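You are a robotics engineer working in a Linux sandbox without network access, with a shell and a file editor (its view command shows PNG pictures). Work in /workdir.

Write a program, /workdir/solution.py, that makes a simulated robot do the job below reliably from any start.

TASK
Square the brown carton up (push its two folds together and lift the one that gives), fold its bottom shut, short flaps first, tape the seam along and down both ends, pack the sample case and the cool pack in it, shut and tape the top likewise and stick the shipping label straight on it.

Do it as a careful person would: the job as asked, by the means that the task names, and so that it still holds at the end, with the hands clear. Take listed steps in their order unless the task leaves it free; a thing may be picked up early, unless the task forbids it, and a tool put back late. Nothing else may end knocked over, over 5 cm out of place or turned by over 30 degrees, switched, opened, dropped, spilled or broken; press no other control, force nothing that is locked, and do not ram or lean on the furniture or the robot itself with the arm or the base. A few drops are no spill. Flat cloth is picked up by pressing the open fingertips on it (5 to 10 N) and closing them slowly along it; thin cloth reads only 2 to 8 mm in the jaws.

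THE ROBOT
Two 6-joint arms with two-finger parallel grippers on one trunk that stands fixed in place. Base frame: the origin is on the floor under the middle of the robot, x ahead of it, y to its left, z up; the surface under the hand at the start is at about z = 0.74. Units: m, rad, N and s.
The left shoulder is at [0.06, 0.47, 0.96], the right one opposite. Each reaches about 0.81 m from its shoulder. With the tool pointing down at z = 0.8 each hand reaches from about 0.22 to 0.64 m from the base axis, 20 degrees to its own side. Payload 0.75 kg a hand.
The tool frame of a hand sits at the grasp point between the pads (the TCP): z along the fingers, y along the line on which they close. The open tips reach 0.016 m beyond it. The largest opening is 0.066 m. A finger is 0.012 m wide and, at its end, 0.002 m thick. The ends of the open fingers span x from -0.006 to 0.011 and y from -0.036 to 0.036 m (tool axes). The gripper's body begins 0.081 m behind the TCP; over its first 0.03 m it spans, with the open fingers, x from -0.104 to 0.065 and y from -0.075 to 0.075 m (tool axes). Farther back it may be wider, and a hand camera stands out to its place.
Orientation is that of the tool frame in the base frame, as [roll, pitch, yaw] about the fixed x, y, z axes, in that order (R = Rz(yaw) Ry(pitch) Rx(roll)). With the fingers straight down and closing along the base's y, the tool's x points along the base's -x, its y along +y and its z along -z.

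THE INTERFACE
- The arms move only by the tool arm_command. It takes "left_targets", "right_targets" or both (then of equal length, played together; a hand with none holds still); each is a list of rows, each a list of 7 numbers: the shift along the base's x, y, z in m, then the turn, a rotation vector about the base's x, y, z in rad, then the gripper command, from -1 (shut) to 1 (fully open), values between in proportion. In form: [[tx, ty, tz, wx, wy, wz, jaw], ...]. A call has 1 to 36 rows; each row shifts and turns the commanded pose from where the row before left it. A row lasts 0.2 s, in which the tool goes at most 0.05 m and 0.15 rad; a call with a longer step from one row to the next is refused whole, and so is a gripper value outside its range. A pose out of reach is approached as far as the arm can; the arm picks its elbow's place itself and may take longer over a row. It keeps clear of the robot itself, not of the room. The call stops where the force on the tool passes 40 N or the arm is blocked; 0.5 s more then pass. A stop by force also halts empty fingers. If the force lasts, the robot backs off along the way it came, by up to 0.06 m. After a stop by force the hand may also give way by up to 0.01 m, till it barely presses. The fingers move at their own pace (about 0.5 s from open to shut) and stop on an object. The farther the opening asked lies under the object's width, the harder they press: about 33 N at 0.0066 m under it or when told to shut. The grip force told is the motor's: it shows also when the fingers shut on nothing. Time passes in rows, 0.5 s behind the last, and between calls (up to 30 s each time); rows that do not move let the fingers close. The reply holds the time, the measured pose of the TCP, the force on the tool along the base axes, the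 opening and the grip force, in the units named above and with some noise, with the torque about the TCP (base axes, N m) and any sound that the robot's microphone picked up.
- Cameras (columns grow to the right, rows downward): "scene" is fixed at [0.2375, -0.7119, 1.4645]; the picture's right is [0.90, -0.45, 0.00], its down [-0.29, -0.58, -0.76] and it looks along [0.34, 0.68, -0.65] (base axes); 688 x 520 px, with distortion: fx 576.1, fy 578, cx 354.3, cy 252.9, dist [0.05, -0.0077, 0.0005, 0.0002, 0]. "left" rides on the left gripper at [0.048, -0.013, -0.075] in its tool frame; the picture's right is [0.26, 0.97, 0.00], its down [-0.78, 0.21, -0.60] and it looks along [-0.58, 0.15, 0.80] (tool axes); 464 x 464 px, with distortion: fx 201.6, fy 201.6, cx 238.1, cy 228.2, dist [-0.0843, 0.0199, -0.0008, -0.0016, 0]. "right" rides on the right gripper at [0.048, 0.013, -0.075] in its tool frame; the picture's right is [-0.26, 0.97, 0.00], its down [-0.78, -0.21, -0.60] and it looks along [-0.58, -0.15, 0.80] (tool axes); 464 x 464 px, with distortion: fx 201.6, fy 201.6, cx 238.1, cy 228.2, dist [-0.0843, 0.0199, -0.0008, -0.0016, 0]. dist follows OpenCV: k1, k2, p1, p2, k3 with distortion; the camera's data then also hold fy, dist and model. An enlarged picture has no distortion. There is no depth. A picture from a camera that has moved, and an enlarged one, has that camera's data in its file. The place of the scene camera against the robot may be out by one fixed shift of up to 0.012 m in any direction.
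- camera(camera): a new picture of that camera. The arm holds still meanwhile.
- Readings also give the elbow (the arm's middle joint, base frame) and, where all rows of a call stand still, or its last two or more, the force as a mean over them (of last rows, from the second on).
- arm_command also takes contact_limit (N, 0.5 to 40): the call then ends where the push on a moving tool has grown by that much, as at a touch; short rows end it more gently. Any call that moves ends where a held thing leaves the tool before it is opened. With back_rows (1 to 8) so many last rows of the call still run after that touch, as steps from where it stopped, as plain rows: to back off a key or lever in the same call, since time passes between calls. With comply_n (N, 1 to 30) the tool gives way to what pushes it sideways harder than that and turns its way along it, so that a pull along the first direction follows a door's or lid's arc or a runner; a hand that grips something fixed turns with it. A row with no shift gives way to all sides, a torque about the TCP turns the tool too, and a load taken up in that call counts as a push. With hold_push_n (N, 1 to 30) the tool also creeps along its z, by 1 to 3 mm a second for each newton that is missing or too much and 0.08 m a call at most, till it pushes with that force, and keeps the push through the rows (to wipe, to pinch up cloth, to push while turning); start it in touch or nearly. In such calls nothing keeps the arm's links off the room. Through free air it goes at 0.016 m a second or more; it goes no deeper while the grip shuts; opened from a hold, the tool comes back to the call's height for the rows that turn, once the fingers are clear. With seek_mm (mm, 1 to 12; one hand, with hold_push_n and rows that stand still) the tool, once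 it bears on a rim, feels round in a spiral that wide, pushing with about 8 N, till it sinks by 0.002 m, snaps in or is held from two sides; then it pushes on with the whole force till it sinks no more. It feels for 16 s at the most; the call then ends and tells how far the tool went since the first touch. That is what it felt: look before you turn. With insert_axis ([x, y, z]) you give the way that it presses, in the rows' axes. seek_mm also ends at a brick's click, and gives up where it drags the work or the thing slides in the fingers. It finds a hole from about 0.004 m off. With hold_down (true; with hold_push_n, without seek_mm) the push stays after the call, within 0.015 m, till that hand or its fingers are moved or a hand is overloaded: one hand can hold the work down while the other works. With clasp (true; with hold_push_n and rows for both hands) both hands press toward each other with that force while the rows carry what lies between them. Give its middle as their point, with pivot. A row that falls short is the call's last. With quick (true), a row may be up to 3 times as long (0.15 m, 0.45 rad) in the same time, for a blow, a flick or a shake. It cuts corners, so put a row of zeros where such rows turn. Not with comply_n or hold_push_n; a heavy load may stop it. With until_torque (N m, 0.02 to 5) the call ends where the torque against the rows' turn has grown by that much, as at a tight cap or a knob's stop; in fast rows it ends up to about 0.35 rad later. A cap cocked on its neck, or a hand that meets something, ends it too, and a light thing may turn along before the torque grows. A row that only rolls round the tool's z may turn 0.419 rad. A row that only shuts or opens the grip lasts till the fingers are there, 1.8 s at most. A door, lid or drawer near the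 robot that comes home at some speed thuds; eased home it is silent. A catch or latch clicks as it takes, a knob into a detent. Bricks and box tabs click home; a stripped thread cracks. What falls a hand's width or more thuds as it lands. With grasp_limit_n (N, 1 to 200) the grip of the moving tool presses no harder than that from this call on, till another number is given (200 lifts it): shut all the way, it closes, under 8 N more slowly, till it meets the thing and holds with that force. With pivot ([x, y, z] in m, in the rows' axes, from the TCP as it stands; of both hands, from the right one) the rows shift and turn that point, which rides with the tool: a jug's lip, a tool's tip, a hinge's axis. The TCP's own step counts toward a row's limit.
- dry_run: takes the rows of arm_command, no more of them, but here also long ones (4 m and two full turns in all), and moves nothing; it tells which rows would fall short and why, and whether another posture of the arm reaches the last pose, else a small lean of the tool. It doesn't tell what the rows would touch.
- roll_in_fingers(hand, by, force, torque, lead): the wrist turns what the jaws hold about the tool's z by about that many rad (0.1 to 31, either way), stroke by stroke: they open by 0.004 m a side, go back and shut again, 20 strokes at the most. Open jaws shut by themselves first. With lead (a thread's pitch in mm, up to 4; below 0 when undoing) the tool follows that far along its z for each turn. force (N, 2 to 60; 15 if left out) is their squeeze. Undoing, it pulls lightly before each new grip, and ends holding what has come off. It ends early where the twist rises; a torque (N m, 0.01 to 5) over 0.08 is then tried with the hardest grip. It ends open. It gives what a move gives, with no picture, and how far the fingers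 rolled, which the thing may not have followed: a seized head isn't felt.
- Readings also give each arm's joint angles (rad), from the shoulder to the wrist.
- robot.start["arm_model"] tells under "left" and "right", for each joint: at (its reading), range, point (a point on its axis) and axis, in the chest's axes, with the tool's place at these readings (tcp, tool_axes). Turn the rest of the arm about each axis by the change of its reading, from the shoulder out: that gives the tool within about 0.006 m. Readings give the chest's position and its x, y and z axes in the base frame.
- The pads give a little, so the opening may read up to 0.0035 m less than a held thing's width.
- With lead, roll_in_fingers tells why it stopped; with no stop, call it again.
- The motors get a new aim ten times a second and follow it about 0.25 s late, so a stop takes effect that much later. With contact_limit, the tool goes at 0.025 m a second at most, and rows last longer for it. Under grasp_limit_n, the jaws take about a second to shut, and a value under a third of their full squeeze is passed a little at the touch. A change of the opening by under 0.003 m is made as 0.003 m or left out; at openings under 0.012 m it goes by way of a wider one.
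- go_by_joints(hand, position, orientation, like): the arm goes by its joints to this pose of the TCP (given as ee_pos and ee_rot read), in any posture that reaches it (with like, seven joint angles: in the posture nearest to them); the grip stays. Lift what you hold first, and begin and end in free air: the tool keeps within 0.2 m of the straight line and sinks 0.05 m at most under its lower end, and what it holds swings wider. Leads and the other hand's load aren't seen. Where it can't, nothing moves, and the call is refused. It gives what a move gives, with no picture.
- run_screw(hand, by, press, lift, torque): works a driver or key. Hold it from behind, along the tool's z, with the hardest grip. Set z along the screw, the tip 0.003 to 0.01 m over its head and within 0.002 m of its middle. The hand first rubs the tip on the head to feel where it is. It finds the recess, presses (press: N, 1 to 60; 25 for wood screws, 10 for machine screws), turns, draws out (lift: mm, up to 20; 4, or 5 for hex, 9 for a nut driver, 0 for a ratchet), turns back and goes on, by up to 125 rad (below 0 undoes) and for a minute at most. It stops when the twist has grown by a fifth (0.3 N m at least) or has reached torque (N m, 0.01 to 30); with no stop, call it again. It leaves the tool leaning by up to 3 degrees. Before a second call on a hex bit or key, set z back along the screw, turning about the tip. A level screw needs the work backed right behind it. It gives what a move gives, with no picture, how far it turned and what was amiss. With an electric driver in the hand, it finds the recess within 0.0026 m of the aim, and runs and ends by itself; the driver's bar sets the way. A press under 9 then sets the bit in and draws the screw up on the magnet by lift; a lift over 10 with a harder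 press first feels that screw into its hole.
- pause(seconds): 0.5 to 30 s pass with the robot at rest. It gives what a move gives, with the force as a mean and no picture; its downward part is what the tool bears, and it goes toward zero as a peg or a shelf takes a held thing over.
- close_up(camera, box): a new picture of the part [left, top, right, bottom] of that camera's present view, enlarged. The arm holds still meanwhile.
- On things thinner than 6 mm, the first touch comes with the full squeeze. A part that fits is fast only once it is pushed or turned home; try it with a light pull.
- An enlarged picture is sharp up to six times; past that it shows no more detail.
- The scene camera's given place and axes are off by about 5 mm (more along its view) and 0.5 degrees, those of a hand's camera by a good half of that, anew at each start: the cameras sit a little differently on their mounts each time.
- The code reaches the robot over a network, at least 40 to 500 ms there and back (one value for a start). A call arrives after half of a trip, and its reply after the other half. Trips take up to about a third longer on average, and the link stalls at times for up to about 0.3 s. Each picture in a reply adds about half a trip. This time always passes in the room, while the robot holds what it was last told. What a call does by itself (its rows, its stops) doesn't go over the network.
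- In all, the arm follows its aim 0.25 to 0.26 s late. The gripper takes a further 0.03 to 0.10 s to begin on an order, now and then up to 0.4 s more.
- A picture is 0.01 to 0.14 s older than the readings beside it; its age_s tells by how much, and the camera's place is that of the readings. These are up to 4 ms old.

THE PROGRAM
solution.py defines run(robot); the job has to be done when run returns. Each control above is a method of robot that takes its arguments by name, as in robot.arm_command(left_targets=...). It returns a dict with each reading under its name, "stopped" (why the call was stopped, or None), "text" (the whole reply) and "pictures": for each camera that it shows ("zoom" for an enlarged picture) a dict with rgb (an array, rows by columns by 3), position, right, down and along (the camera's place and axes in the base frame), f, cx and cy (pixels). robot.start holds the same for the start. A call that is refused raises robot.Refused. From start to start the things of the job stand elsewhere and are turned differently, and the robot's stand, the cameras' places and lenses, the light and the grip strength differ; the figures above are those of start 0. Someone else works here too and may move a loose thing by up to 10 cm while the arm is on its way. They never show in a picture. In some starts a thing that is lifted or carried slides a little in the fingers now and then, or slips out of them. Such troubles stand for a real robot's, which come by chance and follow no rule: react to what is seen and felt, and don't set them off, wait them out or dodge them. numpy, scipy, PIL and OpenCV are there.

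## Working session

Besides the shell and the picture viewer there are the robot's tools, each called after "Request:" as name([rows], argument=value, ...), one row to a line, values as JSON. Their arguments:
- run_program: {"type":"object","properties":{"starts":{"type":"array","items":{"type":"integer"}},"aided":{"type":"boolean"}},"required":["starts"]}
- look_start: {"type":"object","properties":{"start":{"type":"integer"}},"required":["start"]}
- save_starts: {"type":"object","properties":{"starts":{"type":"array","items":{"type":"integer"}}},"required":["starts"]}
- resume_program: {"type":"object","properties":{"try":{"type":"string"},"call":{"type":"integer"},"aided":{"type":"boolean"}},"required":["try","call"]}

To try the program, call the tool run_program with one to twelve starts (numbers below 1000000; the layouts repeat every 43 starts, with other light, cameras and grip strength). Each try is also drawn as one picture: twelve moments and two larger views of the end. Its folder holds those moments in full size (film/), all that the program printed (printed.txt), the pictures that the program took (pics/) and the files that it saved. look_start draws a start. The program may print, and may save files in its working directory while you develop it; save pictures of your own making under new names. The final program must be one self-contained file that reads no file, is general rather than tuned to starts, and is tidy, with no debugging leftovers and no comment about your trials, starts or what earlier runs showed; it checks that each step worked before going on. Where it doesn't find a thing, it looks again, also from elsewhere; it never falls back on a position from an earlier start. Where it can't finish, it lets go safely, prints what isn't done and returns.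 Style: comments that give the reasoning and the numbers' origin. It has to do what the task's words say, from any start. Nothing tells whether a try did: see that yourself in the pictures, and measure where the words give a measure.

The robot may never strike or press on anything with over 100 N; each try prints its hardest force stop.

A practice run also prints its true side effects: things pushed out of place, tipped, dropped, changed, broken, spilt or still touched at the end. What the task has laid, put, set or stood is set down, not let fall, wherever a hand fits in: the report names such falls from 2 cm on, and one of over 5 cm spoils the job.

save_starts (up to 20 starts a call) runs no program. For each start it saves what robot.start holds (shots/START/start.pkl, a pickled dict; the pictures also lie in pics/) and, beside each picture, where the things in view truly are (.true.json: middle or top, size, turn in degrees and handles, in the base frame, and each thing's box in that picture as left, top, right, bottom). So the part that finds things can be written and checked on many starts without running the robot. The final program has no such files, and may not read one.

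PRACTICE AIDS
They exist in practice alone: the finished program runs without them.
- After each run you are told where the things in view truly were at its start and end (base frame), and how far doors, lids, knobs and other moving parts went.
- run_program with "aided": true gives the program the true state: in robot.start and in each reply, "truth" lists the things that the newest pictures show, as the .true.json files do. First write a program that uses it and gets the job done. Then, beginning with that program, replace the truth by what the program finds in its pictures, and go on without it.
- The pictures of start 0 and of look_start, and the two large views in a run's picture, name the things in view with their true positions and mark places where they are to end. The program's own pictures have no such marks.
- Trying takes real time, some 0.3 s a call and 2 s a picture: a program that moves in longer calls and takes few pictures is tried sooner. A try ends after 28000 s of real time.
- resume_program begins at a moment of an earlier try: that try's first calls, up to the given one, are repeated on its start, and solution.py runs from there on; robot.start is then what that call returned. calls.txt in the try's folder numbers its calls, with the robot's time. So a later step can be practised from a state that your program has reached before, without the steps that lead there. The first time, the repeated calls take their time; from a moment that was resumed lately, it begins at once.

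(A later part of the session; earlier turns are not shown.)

```bash
cd /workdir && cat src/10_math.py src/20_motion.py
```

```text
import re
from itertools import product

import cv2
import numpy as np
from scipy.linalg import block_diag
from scipy.spatial.distance import cdist
from scipy.spatial.transform import Rotation

rad, deg = np.radians, np.degrees
HANDS = ('left', 'right')
TABLE = 0.74


class Trouble(Exception):
    """A step cannot be done or did not work."""


# ---------------------------------------------------------------- geometry

def V(*a):
    return np.array(a, float)


X, Y, Z = np.eye(3)
ZERO = V(0, 0, 0)


def norm(v):
    return float(np.linalg.norm(v))


def unit(v):
    return np.asarray(v, float) / np.linalg.norm(v)


def rot(v):
    return cv2.Rodrigues(np.asarray(v, float))[0]


def rotvec(R):
    return Rotation.from_matrix(R).as_rotvec()


def rx(a):
    return rot(a * X)


def ry(a):
    return rot(a * Y)


def rz(a):
    return rot(a * Z)


def wrap(a, period=2 * np.pi):
    return (a + period / 2) % period - period / 2


def frame(z, x=None, y=None):
    """Axes with the given z, and x (or y) as near to the given one as possible."""
    z = unit(z)
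    if x is None:
        x = np.cross(y, z)
    x = unit(x - z * (x @ z))
    return np.column_stack([x, np.cross(z, x), z])


class Pose:
    """A place and its axes. As a hand's target it also holds the jaw command (None: as before)
    and the force with which the hand is to push."""

    def __init__(self, p, R, jaw=None, push=ZERO):
        self.p, self.R, self.jaw, self.push = np.asarray(p, float), R, jaw, push

    def __matmul__(self, o):
        if isinstance(o, Pose):
            return Pose(self.p + self.R @ o.p, self.R @ o.R, o.jaw, self.R @ o.push)
        return self.p + np.asarray(o, float) @ self.R.T

    def inv(self):
        return Pose(-self.R.T @ self.p, self.R.T)

    def but(self, shift=ZERO, jaw=None, push=None):
        return Pose(self.p + shift, self.R, self.jaw if jaw is None else jaw, self.push if push is None else push)

    def toward(self, o, f):
        return Pose(self.p + f * (o.p - self.p), rot(f * rotvec(o.R @ self.R.T)) @ self.R, o.jaw,
                    self.push + f * (o.push - self.push))

    @property
    def yaw(self):
        return float(np.arctan2(self.R[1, 0], self.R[0, 0]))


def placed(x, y, z, yaw):
    return Pose(V(x, y, z), rz(yaw))


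def nudged(d):
    """A small shift and turn, given as six numbers."""
    return Pose(d[:3], rot(d[3:]))


def lean(tilt, azimuth, camera=1):
    """Tool axes tilted from straight down toward an azimuth (degrees), the camera on the upper (1) or lower side."""
    return rz(rad(azimuth)) @ ry(np.pi - rad(tilt)) @ rz(np.pi * (camera > 0))


def dense(way, parts=3):
    return [a.toward(b, k / parts) for a, b in zip(way, way[1:]) for k in range(parts)] + [way[-1]]


def jaw_for(width):
    return 2 * width / 0.066 - 1


# ---------------------------------------------------------------- the arms

# Link lengths as robot.start['arm_model'] gives them; with all joints at zero the arm points straight up.
UPPER, ELBOW_OFFSET, FOREARM, HAND = 0.3, 0.0595, 0.3, 0.1998
# The elbow is kept from stretching, as the joints' friction then reads as a force that stops the arm.
Q_LOW = V(-3.05, -1.81, 0.8, -3.05, -1.83, -3.05)
Q_HIGH = V(3.05, 1.22, 3.10, 3.05, 2.19, 3.05)
# How far each joint trails its aim, measured as command less reading: by friction (rad), by the arm's own
# weight (rad per m of lever) and under a load (rad per N m). The shoulder's friction grows with what it bears.
FRICTION = V(0.002, 0.001, 0.0085, 0.0045, 0.0045, 0.0035)
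LOAD_FRICTION = V(0, 0.72, 0, 0, 0, 0)
SAG = V(0, 0.036, 0.029, 0.08, 0.06, 0)
GIVE = V(0.015, 0.0042, 0.0042, 0.025, 0.008, 0.08)
TIP = 0.016
SHUT, OPEN = -1.0, 1.0


def tip_at(p, R, jaw=SHUT, push=ZERO):
    """The tool pose that has the fingertips at p."""
    return Pose(p - TIP * R[:, 2], R, jaw, push)


def flipped(q):
    """The other posture of the wrist that gives the same pose."""
    return wrap(q * V(1, 1, 1, 1, -1, 1) + V(0, 0, 0, np.pi, 0, np.pi))


class Arm:
    """Kinematics of one arm, and what it was last told."""

    def __init__(self, name):
        self.name = name
        self.side = 1 if name == 'left' else -1
        self.shoulder = V(0.06, 0.47 * self.side, 0.96)
        self.sign = V(-self.side, 1, 1, -self.side, 1, -self.side)
        self.goal = self.command = self.q = None
        self.drag = np.zeros(6)        # the way each joint last turned, -1 to 1
        self.load = (0.0, ZERO)        # weight held, and where in tool axes
        self.held = None               # the thing held, and the tool's pose in its axes
        self.point = TIP * Z           # what the hand pushes with, in tool axes
        self.fault = np.zeros(15)      # what the readings miss: joint offsets, a shift of the arm, a nudge of the tool

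    def tool(self, q, fault=None):
        """Where the tool truly is at these joint readings."""
        fault = self.fault if fault is None else fault
        return (self.chain(q + fault[:6])[0] @ nudged(fault[9:])).but(shift=fault[6:9])

    def chain(self, q):
        """The tool's pose as it is read, with a point and the axis of each joint."""
        a = q * self.sign
        R0 = rz(a[0])
        R2 = R0 @ ry(a[1] + a[2])
        R3 = R2 @ rz(a[3])
        R = R3 @ ry(a[4]) @ rz(a[5])
        elbow = self.shoulder + R0 @ ry(a[1]) @ V(ELBOW_OFFSET, 0, UPPER)
        wrist = elbow + FOREARM * R2[:, 2]
        points = V(self.shoulder, self.shoulder, elbow, wrist, wrist, wrist)
        axes = V(Z, R0[:, 1], R0[:, 1], R2[:, 2], R3[:, 1], R[:, 2]) * self.sign[:, None]
        return Pose(wrist + HAND * R[:, 2], R), points, axes

    def solve(self, pose, near=None):
        """Joint readings for a true pose: those nearest to near, else with the wrist bent forward."""
        pose, offsets = pose.but(shift=-self.fault[6:9]) @ nudged(self.fault[9:]).inv(), self.fault[:6]
        return self.unchain(pose, None if near is None else near + offsets) - offsets

    def unchain(self, pose, near):
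        d = pose.p - HAND * pose.R[:, 2] - self.shoulder
        upper, offset = np.hypot(UPPER, ELBOW_OFFSET), np.arctan2(ELBOW_OFFSET, UPPER)
        bend = np.arccos(np.clip((d @ d - upper ** 2 - FOREARM ** 2) / (2 * upper * FOREARM), -1, 1))
        lean = np.arctan2(np.hypot(d[0], d[1]), d[2]) - np.arctan2(FOREARM * np.sin(bend), upper + FOREARM * np.cos(bend))
        waist = np.arctan2(d[1], d[0])
        M = (rz(waist) @ ry(lean + bend)).T @ pose.R
        q = self.sign * V(waist, lean - offset, bend + offset, np.arctan2(M[1, 2], M[0, 2]),
                          np.arccos(np.clip(M[2, 2], -1, 1)), np.arctan2(M[2, 1], -M[2, 0]))
        if near is None:
            return q
        both = [near + wrap(c - near) for c in (q, flipped(q))]
        return min(both, key=lambda c: norm(c - near))

    def follow(self, poses, q=None):
        """Joint angles along a path, and the least margin (rad) to a joint's end and to the straight wrist,
        where the forearm would have to spin."""
        qs = []
        for pose in poses:
            q = self.solve(pose, q)
            qs.append(q)
        qs = np.array(qs)
        return qs, min((qs - Q_LOW).min(), (Q_HIGH - qs).min(), np.abs(qs[:, 4]).min() - 0.15)

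    def bend(self, q, push):
        """How far the soft joints give way under the arm's weight, its load and a push."""
        pose, points, axes = self.chain(q)

        def torque(at, force):
            return (np.cross(at - points, force) * axes).sum(1)

        weight, where = self.load
        return (SAG * torque(points[4] + 0.08 * pose.R[:, 2], Z)
                + GIVE * (torque(pose @ self.point, push) + torque(pose @ where, weight * Z)))

    def stiffness(self):
        """Force per shift at the point that the hand pushes with."""
        _, points, axes = self.chain(self.q)
        J = np.cross(axes, self.goal @ self.point - points).T
        return np.linalg.inv(J * GIVE @ J.T)

    def aim(self, q, drag, push):
        """The pose to command so that the joints come to rest at q while the hand pushes as asked."""
        bend = self.bend(q, push)
        return self.chain(q + bend + (FRICTION + LOAD_FRICTION * np.abs(bend)) * drag)[0]


class Rig:
    """Moves the hands through true, absolute poses."""

    def __init__(self, robot):
        self.robot, self.reply, self.halted = robot, robot.start, False
        self.arm = {h: Arm(h) for h in HANDS}
        for h, arm in self.arm.items():
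            arm.q = self.joints(h)
            arm.command = arm.goal = self.raw(h).but(jaw=OPEN)

    def call(self, name, **args):
        reply = getattr(self.robot, name)(**args)
        if 'left_ee_pos' in reply:
            self.reply = reply
        return reply

    def raw(self, h):
        return Pose(self.reply[h + '_ee_pos'], Rotation.from_euler('xyz', self.reply[h + '_ee_rot']).as_matrix())

    def read(self, h):
        return self.arm[h].tool(self.joints(h))

    def joints(self, h):
        return np.delete(self.reply[h + '_joint angles'], 2)

    def force(self, h):
        return V(*self.reply[h + '_contact_force'])

    def width(self, h):
        return self.reply[h + '_grip_width']

    def heard(self, sound):
        return bool(re.search('heard:.*' + sound, self.reply['text']))

    def goal(self, h):
        return self.arm[h].goal

    def move(self, ways, step=0.03, turn=0.11, **options):
        """Each hand goes through its list of poses, the hands in step with each other. Tells if it ran through."""
        ways = {h: [w] if isinstance(w, Pose) else list(w) for h, w in ways.items()}
        paths = {h: [self.goal(h)] for h in ways}
        for i in range(max(map(len, ways.values()))):
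            legs = {}
            for h, way in ways.items():
                a, b = paths[h][-1], way[min(i, len(way) - 1)]
                legs[h] = a, b if b.jaw is not None else b.but(jaw=a.jaw)
            rows = max(max(norm(b.p - a.p) / step, norm(rotvec(b.R @ a.R.T)) / turn, norm(b.push - a.push) / 3)
                       for a, b in legs.values())
            rows = max(1, int(np.ceil(rows - 1e-6)))
            for h, (a, b) in legs.items():
                paths[h] += [a.toward(b, k / rows) for k in range(1, rows + 1)]
        plans = {h: self.plan(self.arm[h], path[1:]) for h, path in paths.items()}
        count = len(next(iter(paths.values()))) - 1
        for first in range(1, count + 1, 36):
            reply = self.call('arm_command', **options,
                              **{h + '_targets': [s[0] for s in plan[first:first + 36]] for h, plan in plans.items()})
            why = reply['stopped'] or ' '.join(l for l in reply['text'].split('\n') if 'out of reach' in l)
            row = re.search(r'row (\d+)', why)
            last = min(count, first + (int(row[1]) - 1 if row else 35))
            self.halted = why
            for h, plan in plans.items():
                arm = self.arm[h]
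                _, arm.command, arm.goal, arm.q, arm.drag = plan[last]
            if 'force' in why:
                # Both commands have been reset to where the hands were, and the arms have sagged from there.
                for arm in self.arm.values():
                    arm.drag = -np.sign(arm.bend(arm.q, ZERO))
                self.trim(*HANDS)
            elif why:
                self.trim(*plans)
            if why:
                return False
        return True

    @staticmethod
    def plan(arm, path):
        q, drag, command = arm.q, arm.drag, arm.command
        plan = [(None, command, arm.goal, q, drag)]
        for pose in path:
            before, q = q, arm.solve(pose, q)
            drag = np.clip(drag + (q - before) / 0.004, -1, 1)
            aim = arm.aim(q, drag, pose.push)
            shift, turn = aim.p - command.p, rotvec(aim.R @ command.R.T)
            shift *= min(1, 0.0499 / (norm(shift) + 1e-9))
            turn *= min(1, 0.1499 / (norm(turn) + 1e-9))
            command = Pose(command.p + shift, rot(turn) @ command.R)
            plan.append(([*map(float, shift), *map(float, turn), float(pose.jaw)], command, pose, q, drag))
        return plan

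    def trim(self, *hands):
        """Take the hand as being just where it was meant to be. Rows are relative, so the moves that follow
        make up for whatever it was off by."""
        for h in hands:
            arm = self.arm[h]
            arm.goal = self.read(h).but(jaw=arm.goal.jaw, push=ZERO)
            arm.q = arm.solve(arm.goal, self.joints(h))
            arm.command = arm.aim(arm.q, arm.drag, ZERO)

    def settle(self, targets, within=0.0015, **options):
        """Move through free air, and correct what the readings show to be left over."""
        self.move(targets, **options)
        ends = {h: w if isinstance(w, Pose) else w[-1] for h, w in targets.items()}
        for _ in range(2):
            off = {h: end for h, end in ends.items() if norm(self.read(h).p - end.p) > within}
            if not off or self.halted:
                break
            self.trim(*off)
            self.move(off)

    def bear(self, ways, most):
        """Follow paths against a load that is not well known: after each leg the hands push harder or less hard,
        by what they lag, up to most newtons on top of what was planned."""
        extra = {h: ZERO for h in ways}
        for legs in zip(*ways.values()):
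            if not self.move({h: leg.but(push=leg.push + extra[h]) for h, leg in zip(ways, legs)}, step=0.008):
                return False
            for h, leg in zip(ways, legs):
                arm = self.arm[h]
                extra[h] = extra[h] + 0.6 * arm.stiffness() @ (leg @ arm.point - self.read(h) @ arm.point)
                extra[h] *= min(1, most / (norm(extra[h]) + 1e-9))
        return True

    def swing(self, h, qs, jaw):
        """Go through free air by a close series of joint angles. Rows cannot take the wrist through its straight
        position, so the robot's own joint move is used for that stretch."""
        arm, way = self.arm[h], []
        for q in qs:
            if abs(q[4]) < 0.2 and q is not qs[-1]:
                continue
            if q[4] * (way[-1] if way else arm.q)[4] > 0:
                way.append(q)
                continue
            if way and not self.move({h: [arm.tool(w).but(jaw=jaw) for w in way]}, step=0.048, turn=0.145):
                return False
            raw, way = arm.chain(q)[0], []
            self.call('go_by_joints', hand=h, position=raw.p.tolist(), like=np.insert(q, 2, 0).tolist(),
                      orientation=Rotation.from_matrix(raw.R).as_euler('xyz').tolist())
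            arm.q, arm.command, arm.goal, arm.drag = q, raw, arm.tool(q).but(jaw=arm.goal.jaw), np.zeros(6)
        return self.move({h: [arm.tool(w).but(jaw=jaw) for w in way or [arm.q]]}, step=0.048, turn=0.145)

    def grip(self, h, jaw, **options):
        """A row that only moves the fingers lasts until they are there."""
        self.move({h: self.goal(h).but(jaw=jaw)}, **options)

    def pause(self, seconds):
        self.call('pause', seconds=seconds)
```

```bash
cd /workdir && cat src/30_vision.py src/35_things.py
```

```text
# ---------------------------------------------------------------- seeing
# A thing is a list of convex solids, each (colour, corners), built from a few numbers. It is measured by
# moving those numbers until the solids' outline lies on the edges of that colour in all pictures at once.

# For each colour, the mix of R, G and B in which its edges stand out. With the table taken as white, the
# differences are blind to shadows on the table.
CONTRAST = dict(card=(1, 0, -1), orange=(1, 0, -1), blue=(-1, 0, 1), red=(1, -2, 1), roll=(1, 0, -1),
                white=(1, 1, 1), black=(-1, -1, -1))
# How far (m, rad) the cameras may be from where they are told to be. A hand: as in Arm.fault; the wrist joints
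# are off by degrees. The scene camera: a shift and a turn. On top of that, from one picture to the next: SLIP.
FAULT = dict(hand=np.r_[rad([1.3, 0.5, 0.5, 2.5, 2.5, 3]), [0.007] * 3, [0.0015] * 3, [rad(0.4)] * 3],
             scene=np.repeat([0.01, rad(0.6)], 3))
SLIP = dict(hand=np.repeat([0.001, rad(0.25)], 3), scene=np.repeat([0.0005, rad(0.03)], 3))
SAMPLE_STEP = 5         # px between the samples along an outline
EDGE_NOISE = 1.0        # px; more than a single edge's, as neighbouring samples err together


def given_pose(picture):
    return Pose(picture['position'], np.column_stack([picture[k] for k in ('right', 'down', 'along')]))


class Eye:
    """A camera: what carries it, its place on that, and the colour that the table has in its pictures."""

    def __init__(self, name, part, arm=None, told=nudged(np.zeros(6))):
        self.name, self.part, self.arm, self.kind = name, part, arm, 'hand' if arm else 'scene'
        self.told = self.mount = told
        self.white = None


class Optics:
    """The three cameras, and all that is known of their faults: one vector with its covariance."""

    def __init__(self, arms, told):
        self.eye = {h: Eye(h, slice(15 * i, 15 * i + 15), arms[h], told[h]) for i, h in enumerate(HANDS)}
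        self.eye['scene'] = Eye('scene', slice(30, 36))
        self.fault = np.zeros(36)
        self.unknown = np.diag(np.concatenate([FAULT[e.kind] for e in self.eye.values()]) ** 2)
        # The faults are such that a hand pointing down over the table is within some millimetres of its reading.
        rows = []
        for h, arm in arms.items():
            q = arm.solve(Pose(V(0.4, 0.15 * arm.side, 0.85), frame(-Z, x=-X)))
            rows.append(np.zeros((3, 36)))
            rows[-1][:, self.eye[h].part] = V(*[arm.tool(q, d).p - arm.tool(q).p for d in 1e-5 * np.eye(15)]).T / 1e-5
        J = np.vstack(rows) / 0.004
        self.covariance = self.unknown = np.linalg.inv(np.linalg.inv(self.unknown) + J.T @ J)

    def forget(self):
        self.covariance = self.unknown
        self.adopt(np.zeros(36))

    def learn(self, fit):
        """Keep what a fit has shown. A little is forgotten each time, as the faults also depend on the posture."""
        self.covariance = fit.covariance + 0.002 * self.unknown
        self.adopt(fit.fault)

    def adopt(self, fault):
        self.fault = fault
        for eye in self.eye.values():
            if eye.arm:
                arm = eye.arm
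                arm.fault = self.fault[eye.part]
                arm.goal = arm.tool(arm.q).but(jaw=arm.goal.jaw, push=arm.goal.push)


class View:
    """One picture, without distortion and sorted into colours."""

    def __init__(self, optics, name, picture):
        self.optics, self.eye = optics, optics.eye[name]
        self.raw = given_pose(picture) @ self.eye.told.inv()
        self.q = self.eye.arm.unchain(self.raw, self.eye.arm.q) if self.eye.arm else None
        self.f, self.c = V(picture['f'], picture.get('fy', picture['f'])), V(picture['cx'], picture['cy'])
        rgb = np.asarray(picture['rgb'], np.uint8)
        if 'dist' in picture:
            K = V((self.f[0], 0, self.c[0]), (0, self.f[1], self.c[1]), (0, 0, 1))
            rgb = cv2.undistort(rgb, K, V(*picture['dist']))
        self.size = V(*rgb.shape[1::-1])
        self.place()
        if self.eye.white is None:
            self.eye.white = self.table_colour(rgb)
        self.rgb = ((rgb + 1.0) / self.eye.white).astype(np.float32)
        self.masks = self.sort_colours()

    def carried(self, fault):
        return self.eye.arm.tool(self.q, fault) if self.eye.arm else self.raw @ nudged(fault)

    def place(self, fault=None, slip=np.zeros(6)):
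        self.carrier = self.carried((self.optics.fault if fault is None else fault)[self.eye.part]) @ nudged(slip)
        self.camera = self.carrier @ self.eye.mount

    def sway(self):
        """How each fault shifts and turns what carries the camera, in its own axes."""
        fault, sway = self.optics.fault[self.eye.part], np.zeros((6, 36))
        back = self.carried(fault).inv()
        moved = [back @ self.carried(fault + d) for d in 1e-4 * np.eye(len(fault))]
        sway[:, self.eye.part] = V(*[np.r_[m.p, rotvec(m.R)] for m in moved]).T / 1e-4
        return sway

    def project(self, points):
        d = (points - self.camera.p) @ self.camera.R
        return self.c + self.f * d[..., :2] / np.maximum(d[..., 2:], 0.02), d[..., 2]

    def sees(self, uv, depth, border=3):
        return (depth > 0.03) & (uv > border).all(-1) & (uv < self.size - 1 - border).all(-1)

    def on_level(self, uv, z):
        d = np.concatenate([(uv - self.c) / self.f, np.ones(uv.shape[:-1] + (1,))], -1) @ self.camera.R.T
        return self.camera.p + d * (z - self.camera.p[2]) / np.minimum(d[..., 2:], -0.05)

    def table_colour(self, rgb):
        """The commonest pale colour where the table must be."""
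        x, y = np.meshgrid(np.arange(0.27, 0.75, 0.008), np.arange(-0.5, 0.6, 0.008))
        uv, depth = self.project(np.column_stack([x.ravel(), y.ravel(), np.full(x.size, TABLE)]))
        u, v = uv[self.sees(uv, depth)].astype(int).T
        p = cv2.blur(rgb, (5, 5))[v, u] + 1.0
        tint = np.log(p[:, ::2] / p[:, 1:2])
        pale = (p[:, 1] > 80) & (np.abs(tint - (-0.11, -0.03)) < 0.23).all(1)
        if pale.sum() < 100:
            raise Trouble('the %s camera does not see the table' % self.eye.name)
        p, tint = p[pale], tint[pale]
        near = np.linalg.norm(tint[::10, None] - tint, axis=2) < 0.03
        return np.median(p[near[(near @ p[:, 1]).argmax()]], 0)

    def sort_colours(self):
        """Tints are log(R/G) and log(B/G): card (0.33, -0.43), tape (0.5, -0.9), sample case (0.75, -1.0),
        gun (1.1, -0.2), cool pack (-0.2, 0.15), label (0.12, -0.1); the robot is dark and nearly grey."""
        R, G, B = cv2.split(cv2.GaussianBlur(self.rgb, (0, 0), 0.8) + 0.01)
        r, b, top = np.log(R / G), np.log(B / G), np.maximum(np.maximum(R, G), B)
        warm = (r - b > 0.52) & (R - B > 0.07)
        red = warm & (r > 0.45) & (b > -0.5 * r)
        orange = warm & ~red & (r > 0.59 - np.maximum(0, b + 0.75) * 0.35)
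        card = warm & ~red & ~orange & (r > 0.2)
        masks = dict(card=card, orange=orange, red=red, roll=warm & (red | (r - b > 0.98)),
                     blue=(b - r > 0.17) & (b > 0.03) & (top > 0.2), white=(top > 0.85) & (r > 0.05) & ~warm,
                     black=(top < 0.36) & ~warm, dim=(top < 0.5) & ~warm)
        square = np.ones((3, 3), np.uint8)
        for colour, mask in masks.items():
            mask = cv2.morphologyEx(cv2.morphologyEx(mask.astype(np.uint8), cv2.MORPH_OPEN, square), cv2.MORPH_CLOSE, square)
            if colour in ('orange', 'blue', 'white'):       # these have print on them
                cv2.drawContours(mask, cv2.findContours(mask, cv2.RETR_EXTERNAL, cv2.CHAIN_APPROX_SIMPLE)[0], -1, 1, -1)
            masks[colour] = mask
        return masks

    def hidden(self, colour):
        """Where the robot may be in the way. White and black things are told by brightness alone."""
        return self.masks['dim'] * (colour not in ('white', 'black')) & ~self.masks[colour]

    def draw(self, solids, scale=1.0):
        """For each colour, the part of the picture that the solids cover."""
        covers = {}
        for colour, corners in solids:
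            cover = covers.setdefault(colour, np.zeros((self.size[::-1] * scale).astype(int), np.uint8))
            uv, depth = self.project(corners)
            if depth.max() > 0.03:
                cv2.fillConvexPoly(cover, cv2.convexHull((uv * scale * 8).astype(np.int32)), 1, shift=3)
        return covers

    def outline(self, solids):
        """Samples of the outline: their colours, the weights of the corners that they lie between, their places
        in the picture and the way out."""
        corners = np.vstack([c for _, c in solids])
        at, _ = self.project(corners)
        first, hulls, samples = 0, [], []
        for colour, own in solids:
            i = first + cv2.convexHull(at[first:first + len(own)].astype(np.float32), returnPoints=False)[:, 0]
            j = np.roll(i, -1)
            lengths = np.linalg.norm(at[j] - at[i], axis=1)
            normals = (at[j] - at[i])[:, ::-1] * (1, -1) / (lengths[:, None] + 1e-9)
            hulls.append((colour, normals, (normals * at[i]).sum(1)))
            for a, b, normal, count in zip(i, j, normals, np.minimum(80, lengths / SAMPLE_STEP + 0.5).astype(int)):
                samples += [(len(hulls) - 1, a, b, (k + 0.5) / count, *normal) for k in range(count)]
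            first += len(own)
        samples = V(*samples).reshape(-1, 6)
        (owner, a, b), share, out = samples[:, :3].astype(int).T, samples[:, 3], samples[:, 4:]
        colours = np.array([colour for colour, _ in solids])[owner]
        weights = np.eye(first)[a] * (1 - share[:, None]) + np.eye(first)[b] * share[:, None]
        uv, depth = self.project(weights @ corners)
        keep = self.sees(uv, depth, 5)
        for colour, normals, limits in hulls:
            for beyond in (0.1, 3):
                keep &= (colours != colour) | ((uv + beyond * out) @ normals.T > limits).any(1)
        return colours[keep], weights[keep], uv[keep], out[keep]

    def edges(self, colour, uv, out, reach):
        """How far outward of each sample the colour ends (nan: nowhere near), and which samples can be judged."""
        t = np.arange(-reach - 3, reach + 4)
        line = uv[:, None] + t[:, None] * out[:, None]
        inside, hidden = sample(self.masks[colour], line) > 0, sample(self.hidden(colour), line, 1) > 0
        ends = inside[:, 2:-4] & inside[:, 3:-3] & ~inside[:, 4:-2] & ~inside[:, 6:] & ~hidden[:, 5:-1] & ~hidden[:, 6:]
        cost = np.where(ends, np.abs(t[3:-3] + 0.5), np.inf)
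        rough = t[3:-3][cost.argmin(1)] + 0.5
        # To a fraction of a pixel: the middle of the contrast's fall.
        s = np.arange(-3.5, 4)
        line = uv[:, None] + (rough[:, None] + s)[..., None] * out[:, None]
        fall = np.maximum(0, -np.diff(sample(self.rgb, line, smooth=True) @ V(*CONTRAST[colour]), axis=1)) ** 2 + 1e-12
        offset = np.where(ends.any(1), rough + fall @ (s[1:] - 0.5) / fall.sum(1), np.nan)
        return offset, ~hidden[:, reach:reach + 7].any(1)


def sample(image, uv, beyond=0, smooth=False):
    flat = uv.reshape(-1, 1, 2).astype(np.float32)
    if not len(flat):
        return np.zeros(uv.shape[:-1] + image.shape[2:])
    parts = [cv2.remap(image, flat[k:k + 30000], None, cv2.INTER_LINEAR if smooth else cv2.INTER_NEAREST, borderValue=beyond)
             for k in range(0, len(flat), 30000)]
    return np.concatenate(parts).reshape(uv.shape[:-1] + image.shape[2:])


class Fit:
    """The numbers of a shape that suit the pictures best, how sure each is, and how much of the outline was met.
    The cameras' faults and slips are solved for as well, unless the shape is fixed to the hand that looks."""

    def __init__(self, shape, guess, spread, views, reaches=(20, 12, 8, 5, 3, 3), in_hand=False):
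        optics, n = views[0].optics, len(guess)
        start = np.r_[guess, optics.fault, np.zeros(6 * len(views))]
        prior = np.linalg.inv(block_diag(np.diag(V(*spread) ** 2), optics.covariance,
                                         *[np.diag(SLIP[view.eye.kind] ** 2) for view in views]))
        sways = [np.hstack([view.sway(), np.eye(6 * len(views))[6 * i:6 * i + 6]]) * (not in_hand) for i, view in enumerate(views)]
        state = start
        for reach in reaches:
            for view, slip in zip(views, state[n + 36:].reshape(-1, 6)):
                view.place(state[n:n + 36], slip)
            J, offsets, judged = self.measure(shape, state[:n], views, sways, reach)
            J, e, step = J[np.isfinite(offsets)], offsets[np.isfinite(offsets)], 0 * state
            # Edges that belong to something else lose their weight round by round.
            for scale in (reach, reach / 2, reach / 4):
                w = 1 / (1 + ((e - J @ step) / scale) ** 2) / max(EDGE_NOISE, reach / 2) ** 2
                normal = prior + J.T @ (w[:, None] * J)
                step = np.linalg.solve(normal, J.T @ (w * e) - prior @ (state - start))
            state = state + step
        covariance = np.linalg.inv(normal)
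        self.x, self.spread = state[:n], np.sqrt(np.diag(covariance)[:n])
        self.fault, self.covariance = state[n:n + 36], covariance[n:n + 36, n:n + 36]
        self.met = int((np.abs(np.nan_to_num(offsets, nan=9))[judged] < 2.5).sum())
        self.share = self.met / max(1, judged.sum())

    @staticmethod
    def measure(shape, x, views, sways, reach):
        """The edges' offsets from the outline, and how the outline moves with each unknown."""
        solids = shape(x)
        corners = np.vstack([c for _, c in solids])
        moves = [(np.vstack([c for _, c in shape(x + d)]) - corners) / 1e-4 for d in 1e-4 * np.eye(len(x))]
        Js, offsets, judged = [np.zeros((0, len(x) + sways[0].shape[1]))], [np.zeros(0)], [np.zeros(0, bool)]
        for view, sway in zip(views, sways):
            colours, weights, uv, out = view.outline(solids)
            camera, carrier, points = view.camera, view.carrier, weights @ corners
            depth = (points - camera.p) @ camera.R[:, 2]
            slope = np.column_stack([out * view.f, -(out * (uv - view.c)).sum(1)]) / depth[:, None] @ camera.R.T
            J = np.column_stack([(slope * (weights @ move)).sum(1) for move in moves]
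                                + [-np.hstack([slope @ carrier.R, np.cross(points - carrier.p, slope) @ carrier.R]) @ sway])
            for colour in sorted(set(colours)):
                mine = colours == colour
                offset, plain = view.edges(colour, uv[mine], out[mine], reach)
                Js.append(J[mine])
                offsets.append(offset)
                judged.append(plain)
        return np.vstack(Js), np.concatenate(offsets), np.concatenate(judged)


def search(shape, guess, views, yaws):
    """A rough place from nothing: the shape is tried on every patch of its colour, at each of the yaws, and the
    best tries are shifted and turned until they cover the most of that colour and the least of anything else."""
    solids, gains, tries = shape(V(*guess)), [], []
    colour = solids[0][0]
    for view in views:
        view.place()
        size = tuple((view.size / 4).astype(int))
        gains.append({c: cv2.resize(2.0 * view.masks[c] + view.hidden(c) - 1, size, interpolation=cv2.INTER_AREA)
                      for c in {c for c, _ in solids}})
        _, _, stats, centres = cv2.connectedComponentsWithStats(view.masks[colour])
        for k in 1 + np.argsort(-stats[1:, 4])[:3]:
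            for yaw in yaws:
                x = V(0, 0, yaw, *guess[3:])
                middle = np.vstack([p for c, p in shape(x) if c == colour]).mean(0)
                x[:2] = (view.on_level(centres[k], middle[2]) - middle)[:2]
                if stats[k, 4] > 60 and 0.1 < x[0] < 0.9 and abs(x[1]) < 0.8:
                    tries.append(x)

    def gain(x):
        solids = shape(x)
        return sum(g[c][cover > 0].sum() for view, g in zip(views, gains) for c, cover in view.draw(solids, 0.25).items())

    def climb(x):
        best = gain(x)
        for step in (0.04, 0.02, 0.01, 0.005):
            moves = [s * d for d in np.eye(len(x))[:3] * V(step, step, 6 * step)[:, None] for s in (1, -1)]
            for _ in range(8):
                value, k = max((gain(x + d), k) for k, d in enumerate(moves))
                if value <= best:
                    break
                best, x = value, x + moves[k]
        return best, x

    return [x for _, x in sorted(map(climb, sorted(tries, key=gain)[-3:]), key=lambda t: -t[0])]


# ---------------------------------------------------------------- the things
# Sizes in m, measured in pictures of them.

BOARD = 0.0036
LENGTH, WIDTH, HEIGHT = 0.21, 0.145, 0.101      # the carton's inside
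FLAP, SLIT = 0.073, 0.0035
NEAR, FAR, LEFT, RIGHT = range(4)               # its walls and flaps, with x along the seam and z out of the upper end
OUTWARD = (-X, X, Y, -Y)
REACH = (V(LENGTH, LENGTH, WIDTH, WIDTH) + BOARD) / 2       # from its middle to the middle of each wall
SQUARE = np.pi / 2
CUBE = V(*[(x, y, z) for x in (-1, 1) for y in (-1, 1) for z in (-1, 1)])


def block(middle, half, axes=np.eye(3)):
    return middle + (CUBE * half) @ axes


def drum(u, v, radius, low, high):
    a = np.arange(24) * np.pi / 12
    return np.vstack([np.column_stack([u + radius * np.cos(a), v + radius * np.sin(a), np.full(24, w)]) for w in (low, high)])


def fingers(tool, width):
    """The last 25 mm of both fingers."""
    sections = ((TIP, (-0.0012, 0.0088), 0.002), (TIP - 0.025, (-0.006, 0.0147), 0.0094))
    return [('black', tool @ V(*[(x, s * (width / 2 + y), z) for z, xs, thick in sections for x in xs for y in (0, thick)]))
            for s in (1, -1)]


class Thing:
    """A rigid thing that lies on the table. x holds its place and yaw, and for some things more."""
    level = TABLE           # the height of its frame
    turns = rad(np.arange(-180, 180, 20))       # the turns from its last yaw that a search tries
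    loose = V(0.02, 0.02, 0.15)         # how far x may have changed since it was last seen
    solids, boxes = [], []              # in its own axes: what it looks like, and what the hands must keep out of
    least_share = 0.6

    def __init__(self, name):
        self.name, self.x, self.seen = name, np.zeros(len(self.loose)), False

    def frame(self, x):
        return placed(x[0], x[1], self.level, x[2])

    @property
    def pose(self):
        return self.frame(self.x)

    def put(self, pose):
        self.x = np.r_[pose.p[:2], pose.yaw, self.x[3:]]

    def shape(self, x):
        return self.shape_at(self.frame(x))

    def shape_at(self, pose):
        return [(colour, pose @ corners) for colour, corners in self.solids]

    def bounds(self):
        return [(self.pose @ Pose(V(*middle), np.eye(3)), V(*half)) for middle, half in self.boxes]


class Item(Thing):
    """A box with rounded edges; x also holds the height of what it lies on."""
    turns = rad(np.arange(-80, 90, 20))
    loose = V(0.02, 0.02, 0.15, 0.002)

    def __init__(self, name, colour, size, radius):
        super().__init__(name)
        self.half = V(*size) / 2
        self.x[3] = TABLE + 0.004
        bulges = ((1, 0, 0), (0, 1, 0), (0, 0, 1), (1, 1, 0), (1, 0, 1), (0, 1, 1))
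        self.solids = [(colour, np.vstack([CUBE * (self.half - 0.0006 - radius + radius * unit(d)) for d in bulges]))]
        self.boxes = [(ZERO, self.half)]

    def frame(self, x):
        return placed(x[0], x[1], x[3] + self.half[2], x[2])


class Gun(Thing):
    """Axes: x from the handle to the roller, y to the blade's side, z along the roller."""
    level = TABLE + 0.029
    roller = V(0.1415, -0.0505, 0)
    solids = [('red', block(V(-0.0885, -0.017, 0), (0.0635, 0.0095, 0.015))),
              ('red', drum(0.037, 0.009, 0.036, 0.0235, 0.0245)), ('roll', drum(0.037, 0.009, 0.053, -0.024, 0.0245))]
    boxes = [((-0.089, -0.017, -0.006), (0.065, 0.012, 0.023)), ((0.027, 0.009, 0), (0.063, 0.054, 0.029)),
             ((0.115, -0.04, 0), (0.04, 0.024, 0.029))]


class Label(Thing):
    """On its feeder. x runs from the end that overhangs to the blue heading."""
    level = TABLE + 0.0746
    solids = [('blue', block(V(0.0485, 0, 0), (0.0095, 0.0385, 1e-4))), ('white', block(V(-0.009, 0, 0), (0.048, 0.0385, 1e-4)))]
    boxes = [((0.026, 0, -0.0375), (0.06, 0.06, 0.0375)), (ZERO, (0.057, 0.038, 0.001))]
    least_share = 0.5


class Carton(Thing):
    """x also holds the angle between a long and a short wall, and how far the upper and the lower flaps are folded in.
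    It lies as a 'tube' on a long wall, stands on the 'legs' of its open flaps, lies on an 'end' or stands 'upright';
    that is the same as turned 'over', but for which end counts as the upper one."""
    turns = rad(np.arange(-75, 76, 15))
    loose = np.r_[0.02, 0.02, 0.15, rad(0.3), np.full(8, rad(0.2))]
    least_share = 0.7

    def __init__(self, name):
        super().__init__(name)
        self.stance, self.x[2:4] = 'tube', (-SQUARE, rad(2))

    def expect(self, stance=None, corner=None, upper=None, lower=None):
        """Angles are given in degrees, as what is expected and by how much that may be off."""
        self.stance, self.x, self.loose = stance or self.stance, self.x.copy(), self.loose.copy()
        for part, angles in ((slice(3, 4), corner), (slice(4, 8), upper), (slice(8, 12), lower)):
            if angles is not None:
                self.x[part], self.loose[part] = rad(angles[0]), rad(angles[1])

    def frame(self, x, stance=None):
        spot, stance = placed(x[0], x[1], TABLE, x[2]), stance or self.stance
        if stance == 'tube':       # here x and y are the middle of the lower wall, and the bottom end faces the robot
            return spot @ Pose(V(WIDTH / 2 * np.cos(x[3]), 0, BOARD + WIDTH / 2 * np.sin(x[3])), rx(SQUARE))
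        if stance == 'end':
            return spot @ Pose((LENGTH / 2 + BOARD) * Z, ry(-SQUARE))
        if stance == 'over':
            return spot @ Pose((HEIGHT + BOARD) / 2 * Z, ry(np.pi))
        return spot.but(shift=(HEIGHT / 2 + (FLAP if stance == 'legs' else BOARD / 2)) * Z)

    @property
    def spot(self):
        return placed(self.x[0], self.x[1], TABLE, self.x[2])

    @property
    def rim(self):
        """The middle between the hinges of the upper long flaps."""
        return self.pose.but(shift=HEIGHT / 2 * Z)

    @property
    def upper(self):
        return deg(self.x[4:8])

    def panels(self, x):
        across = V(np.cos(x[3]), np.sin(x[3]), 0)
        walls = [(s * LENGTH / 2 * X, across, WIDTH, s * np.cross(across, Z), HEIGHT / 2 - BOARD) for s in (-1, 1)]
        walls += [(s * WIDTH / 2 * across, X, LENGTH, s * Y, HEIGHT / 2) for s in (1, -1)]
        for (middle, along, length, out, half), *angles in zip(walls, x[4:8], x[8:12]):
            middle = middle + out * BOARD / 2
            yield middle, V(length / 2, BOARD / 2, half), V(along, out, Z)
            for end, a in zip((Z, -Z), angles):
                way, face = end * np.cos(a) - out * np.sin(a), out * np.cos(a) + end * np.sin(a)
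                yield middle + end * half + way * FLAP / 2, V(length / 2 - SLIT, BOARD / 2, FLAP / 2), V(along, face, way)

    def shape(self, x):
        K = self.frame(x)
        return [('card', K @ block(*panel)) for panel in self.panels(x)]

    def bounds(self):
        corners = np.vstack([block(*panel) for panel in self.panels(self.x)])
        low, high = corners.min(0), corners.max(0)
        return [(self.pose @ Pose((low + high) / 2, np.eye(3)), (high - low) / 2)]
```

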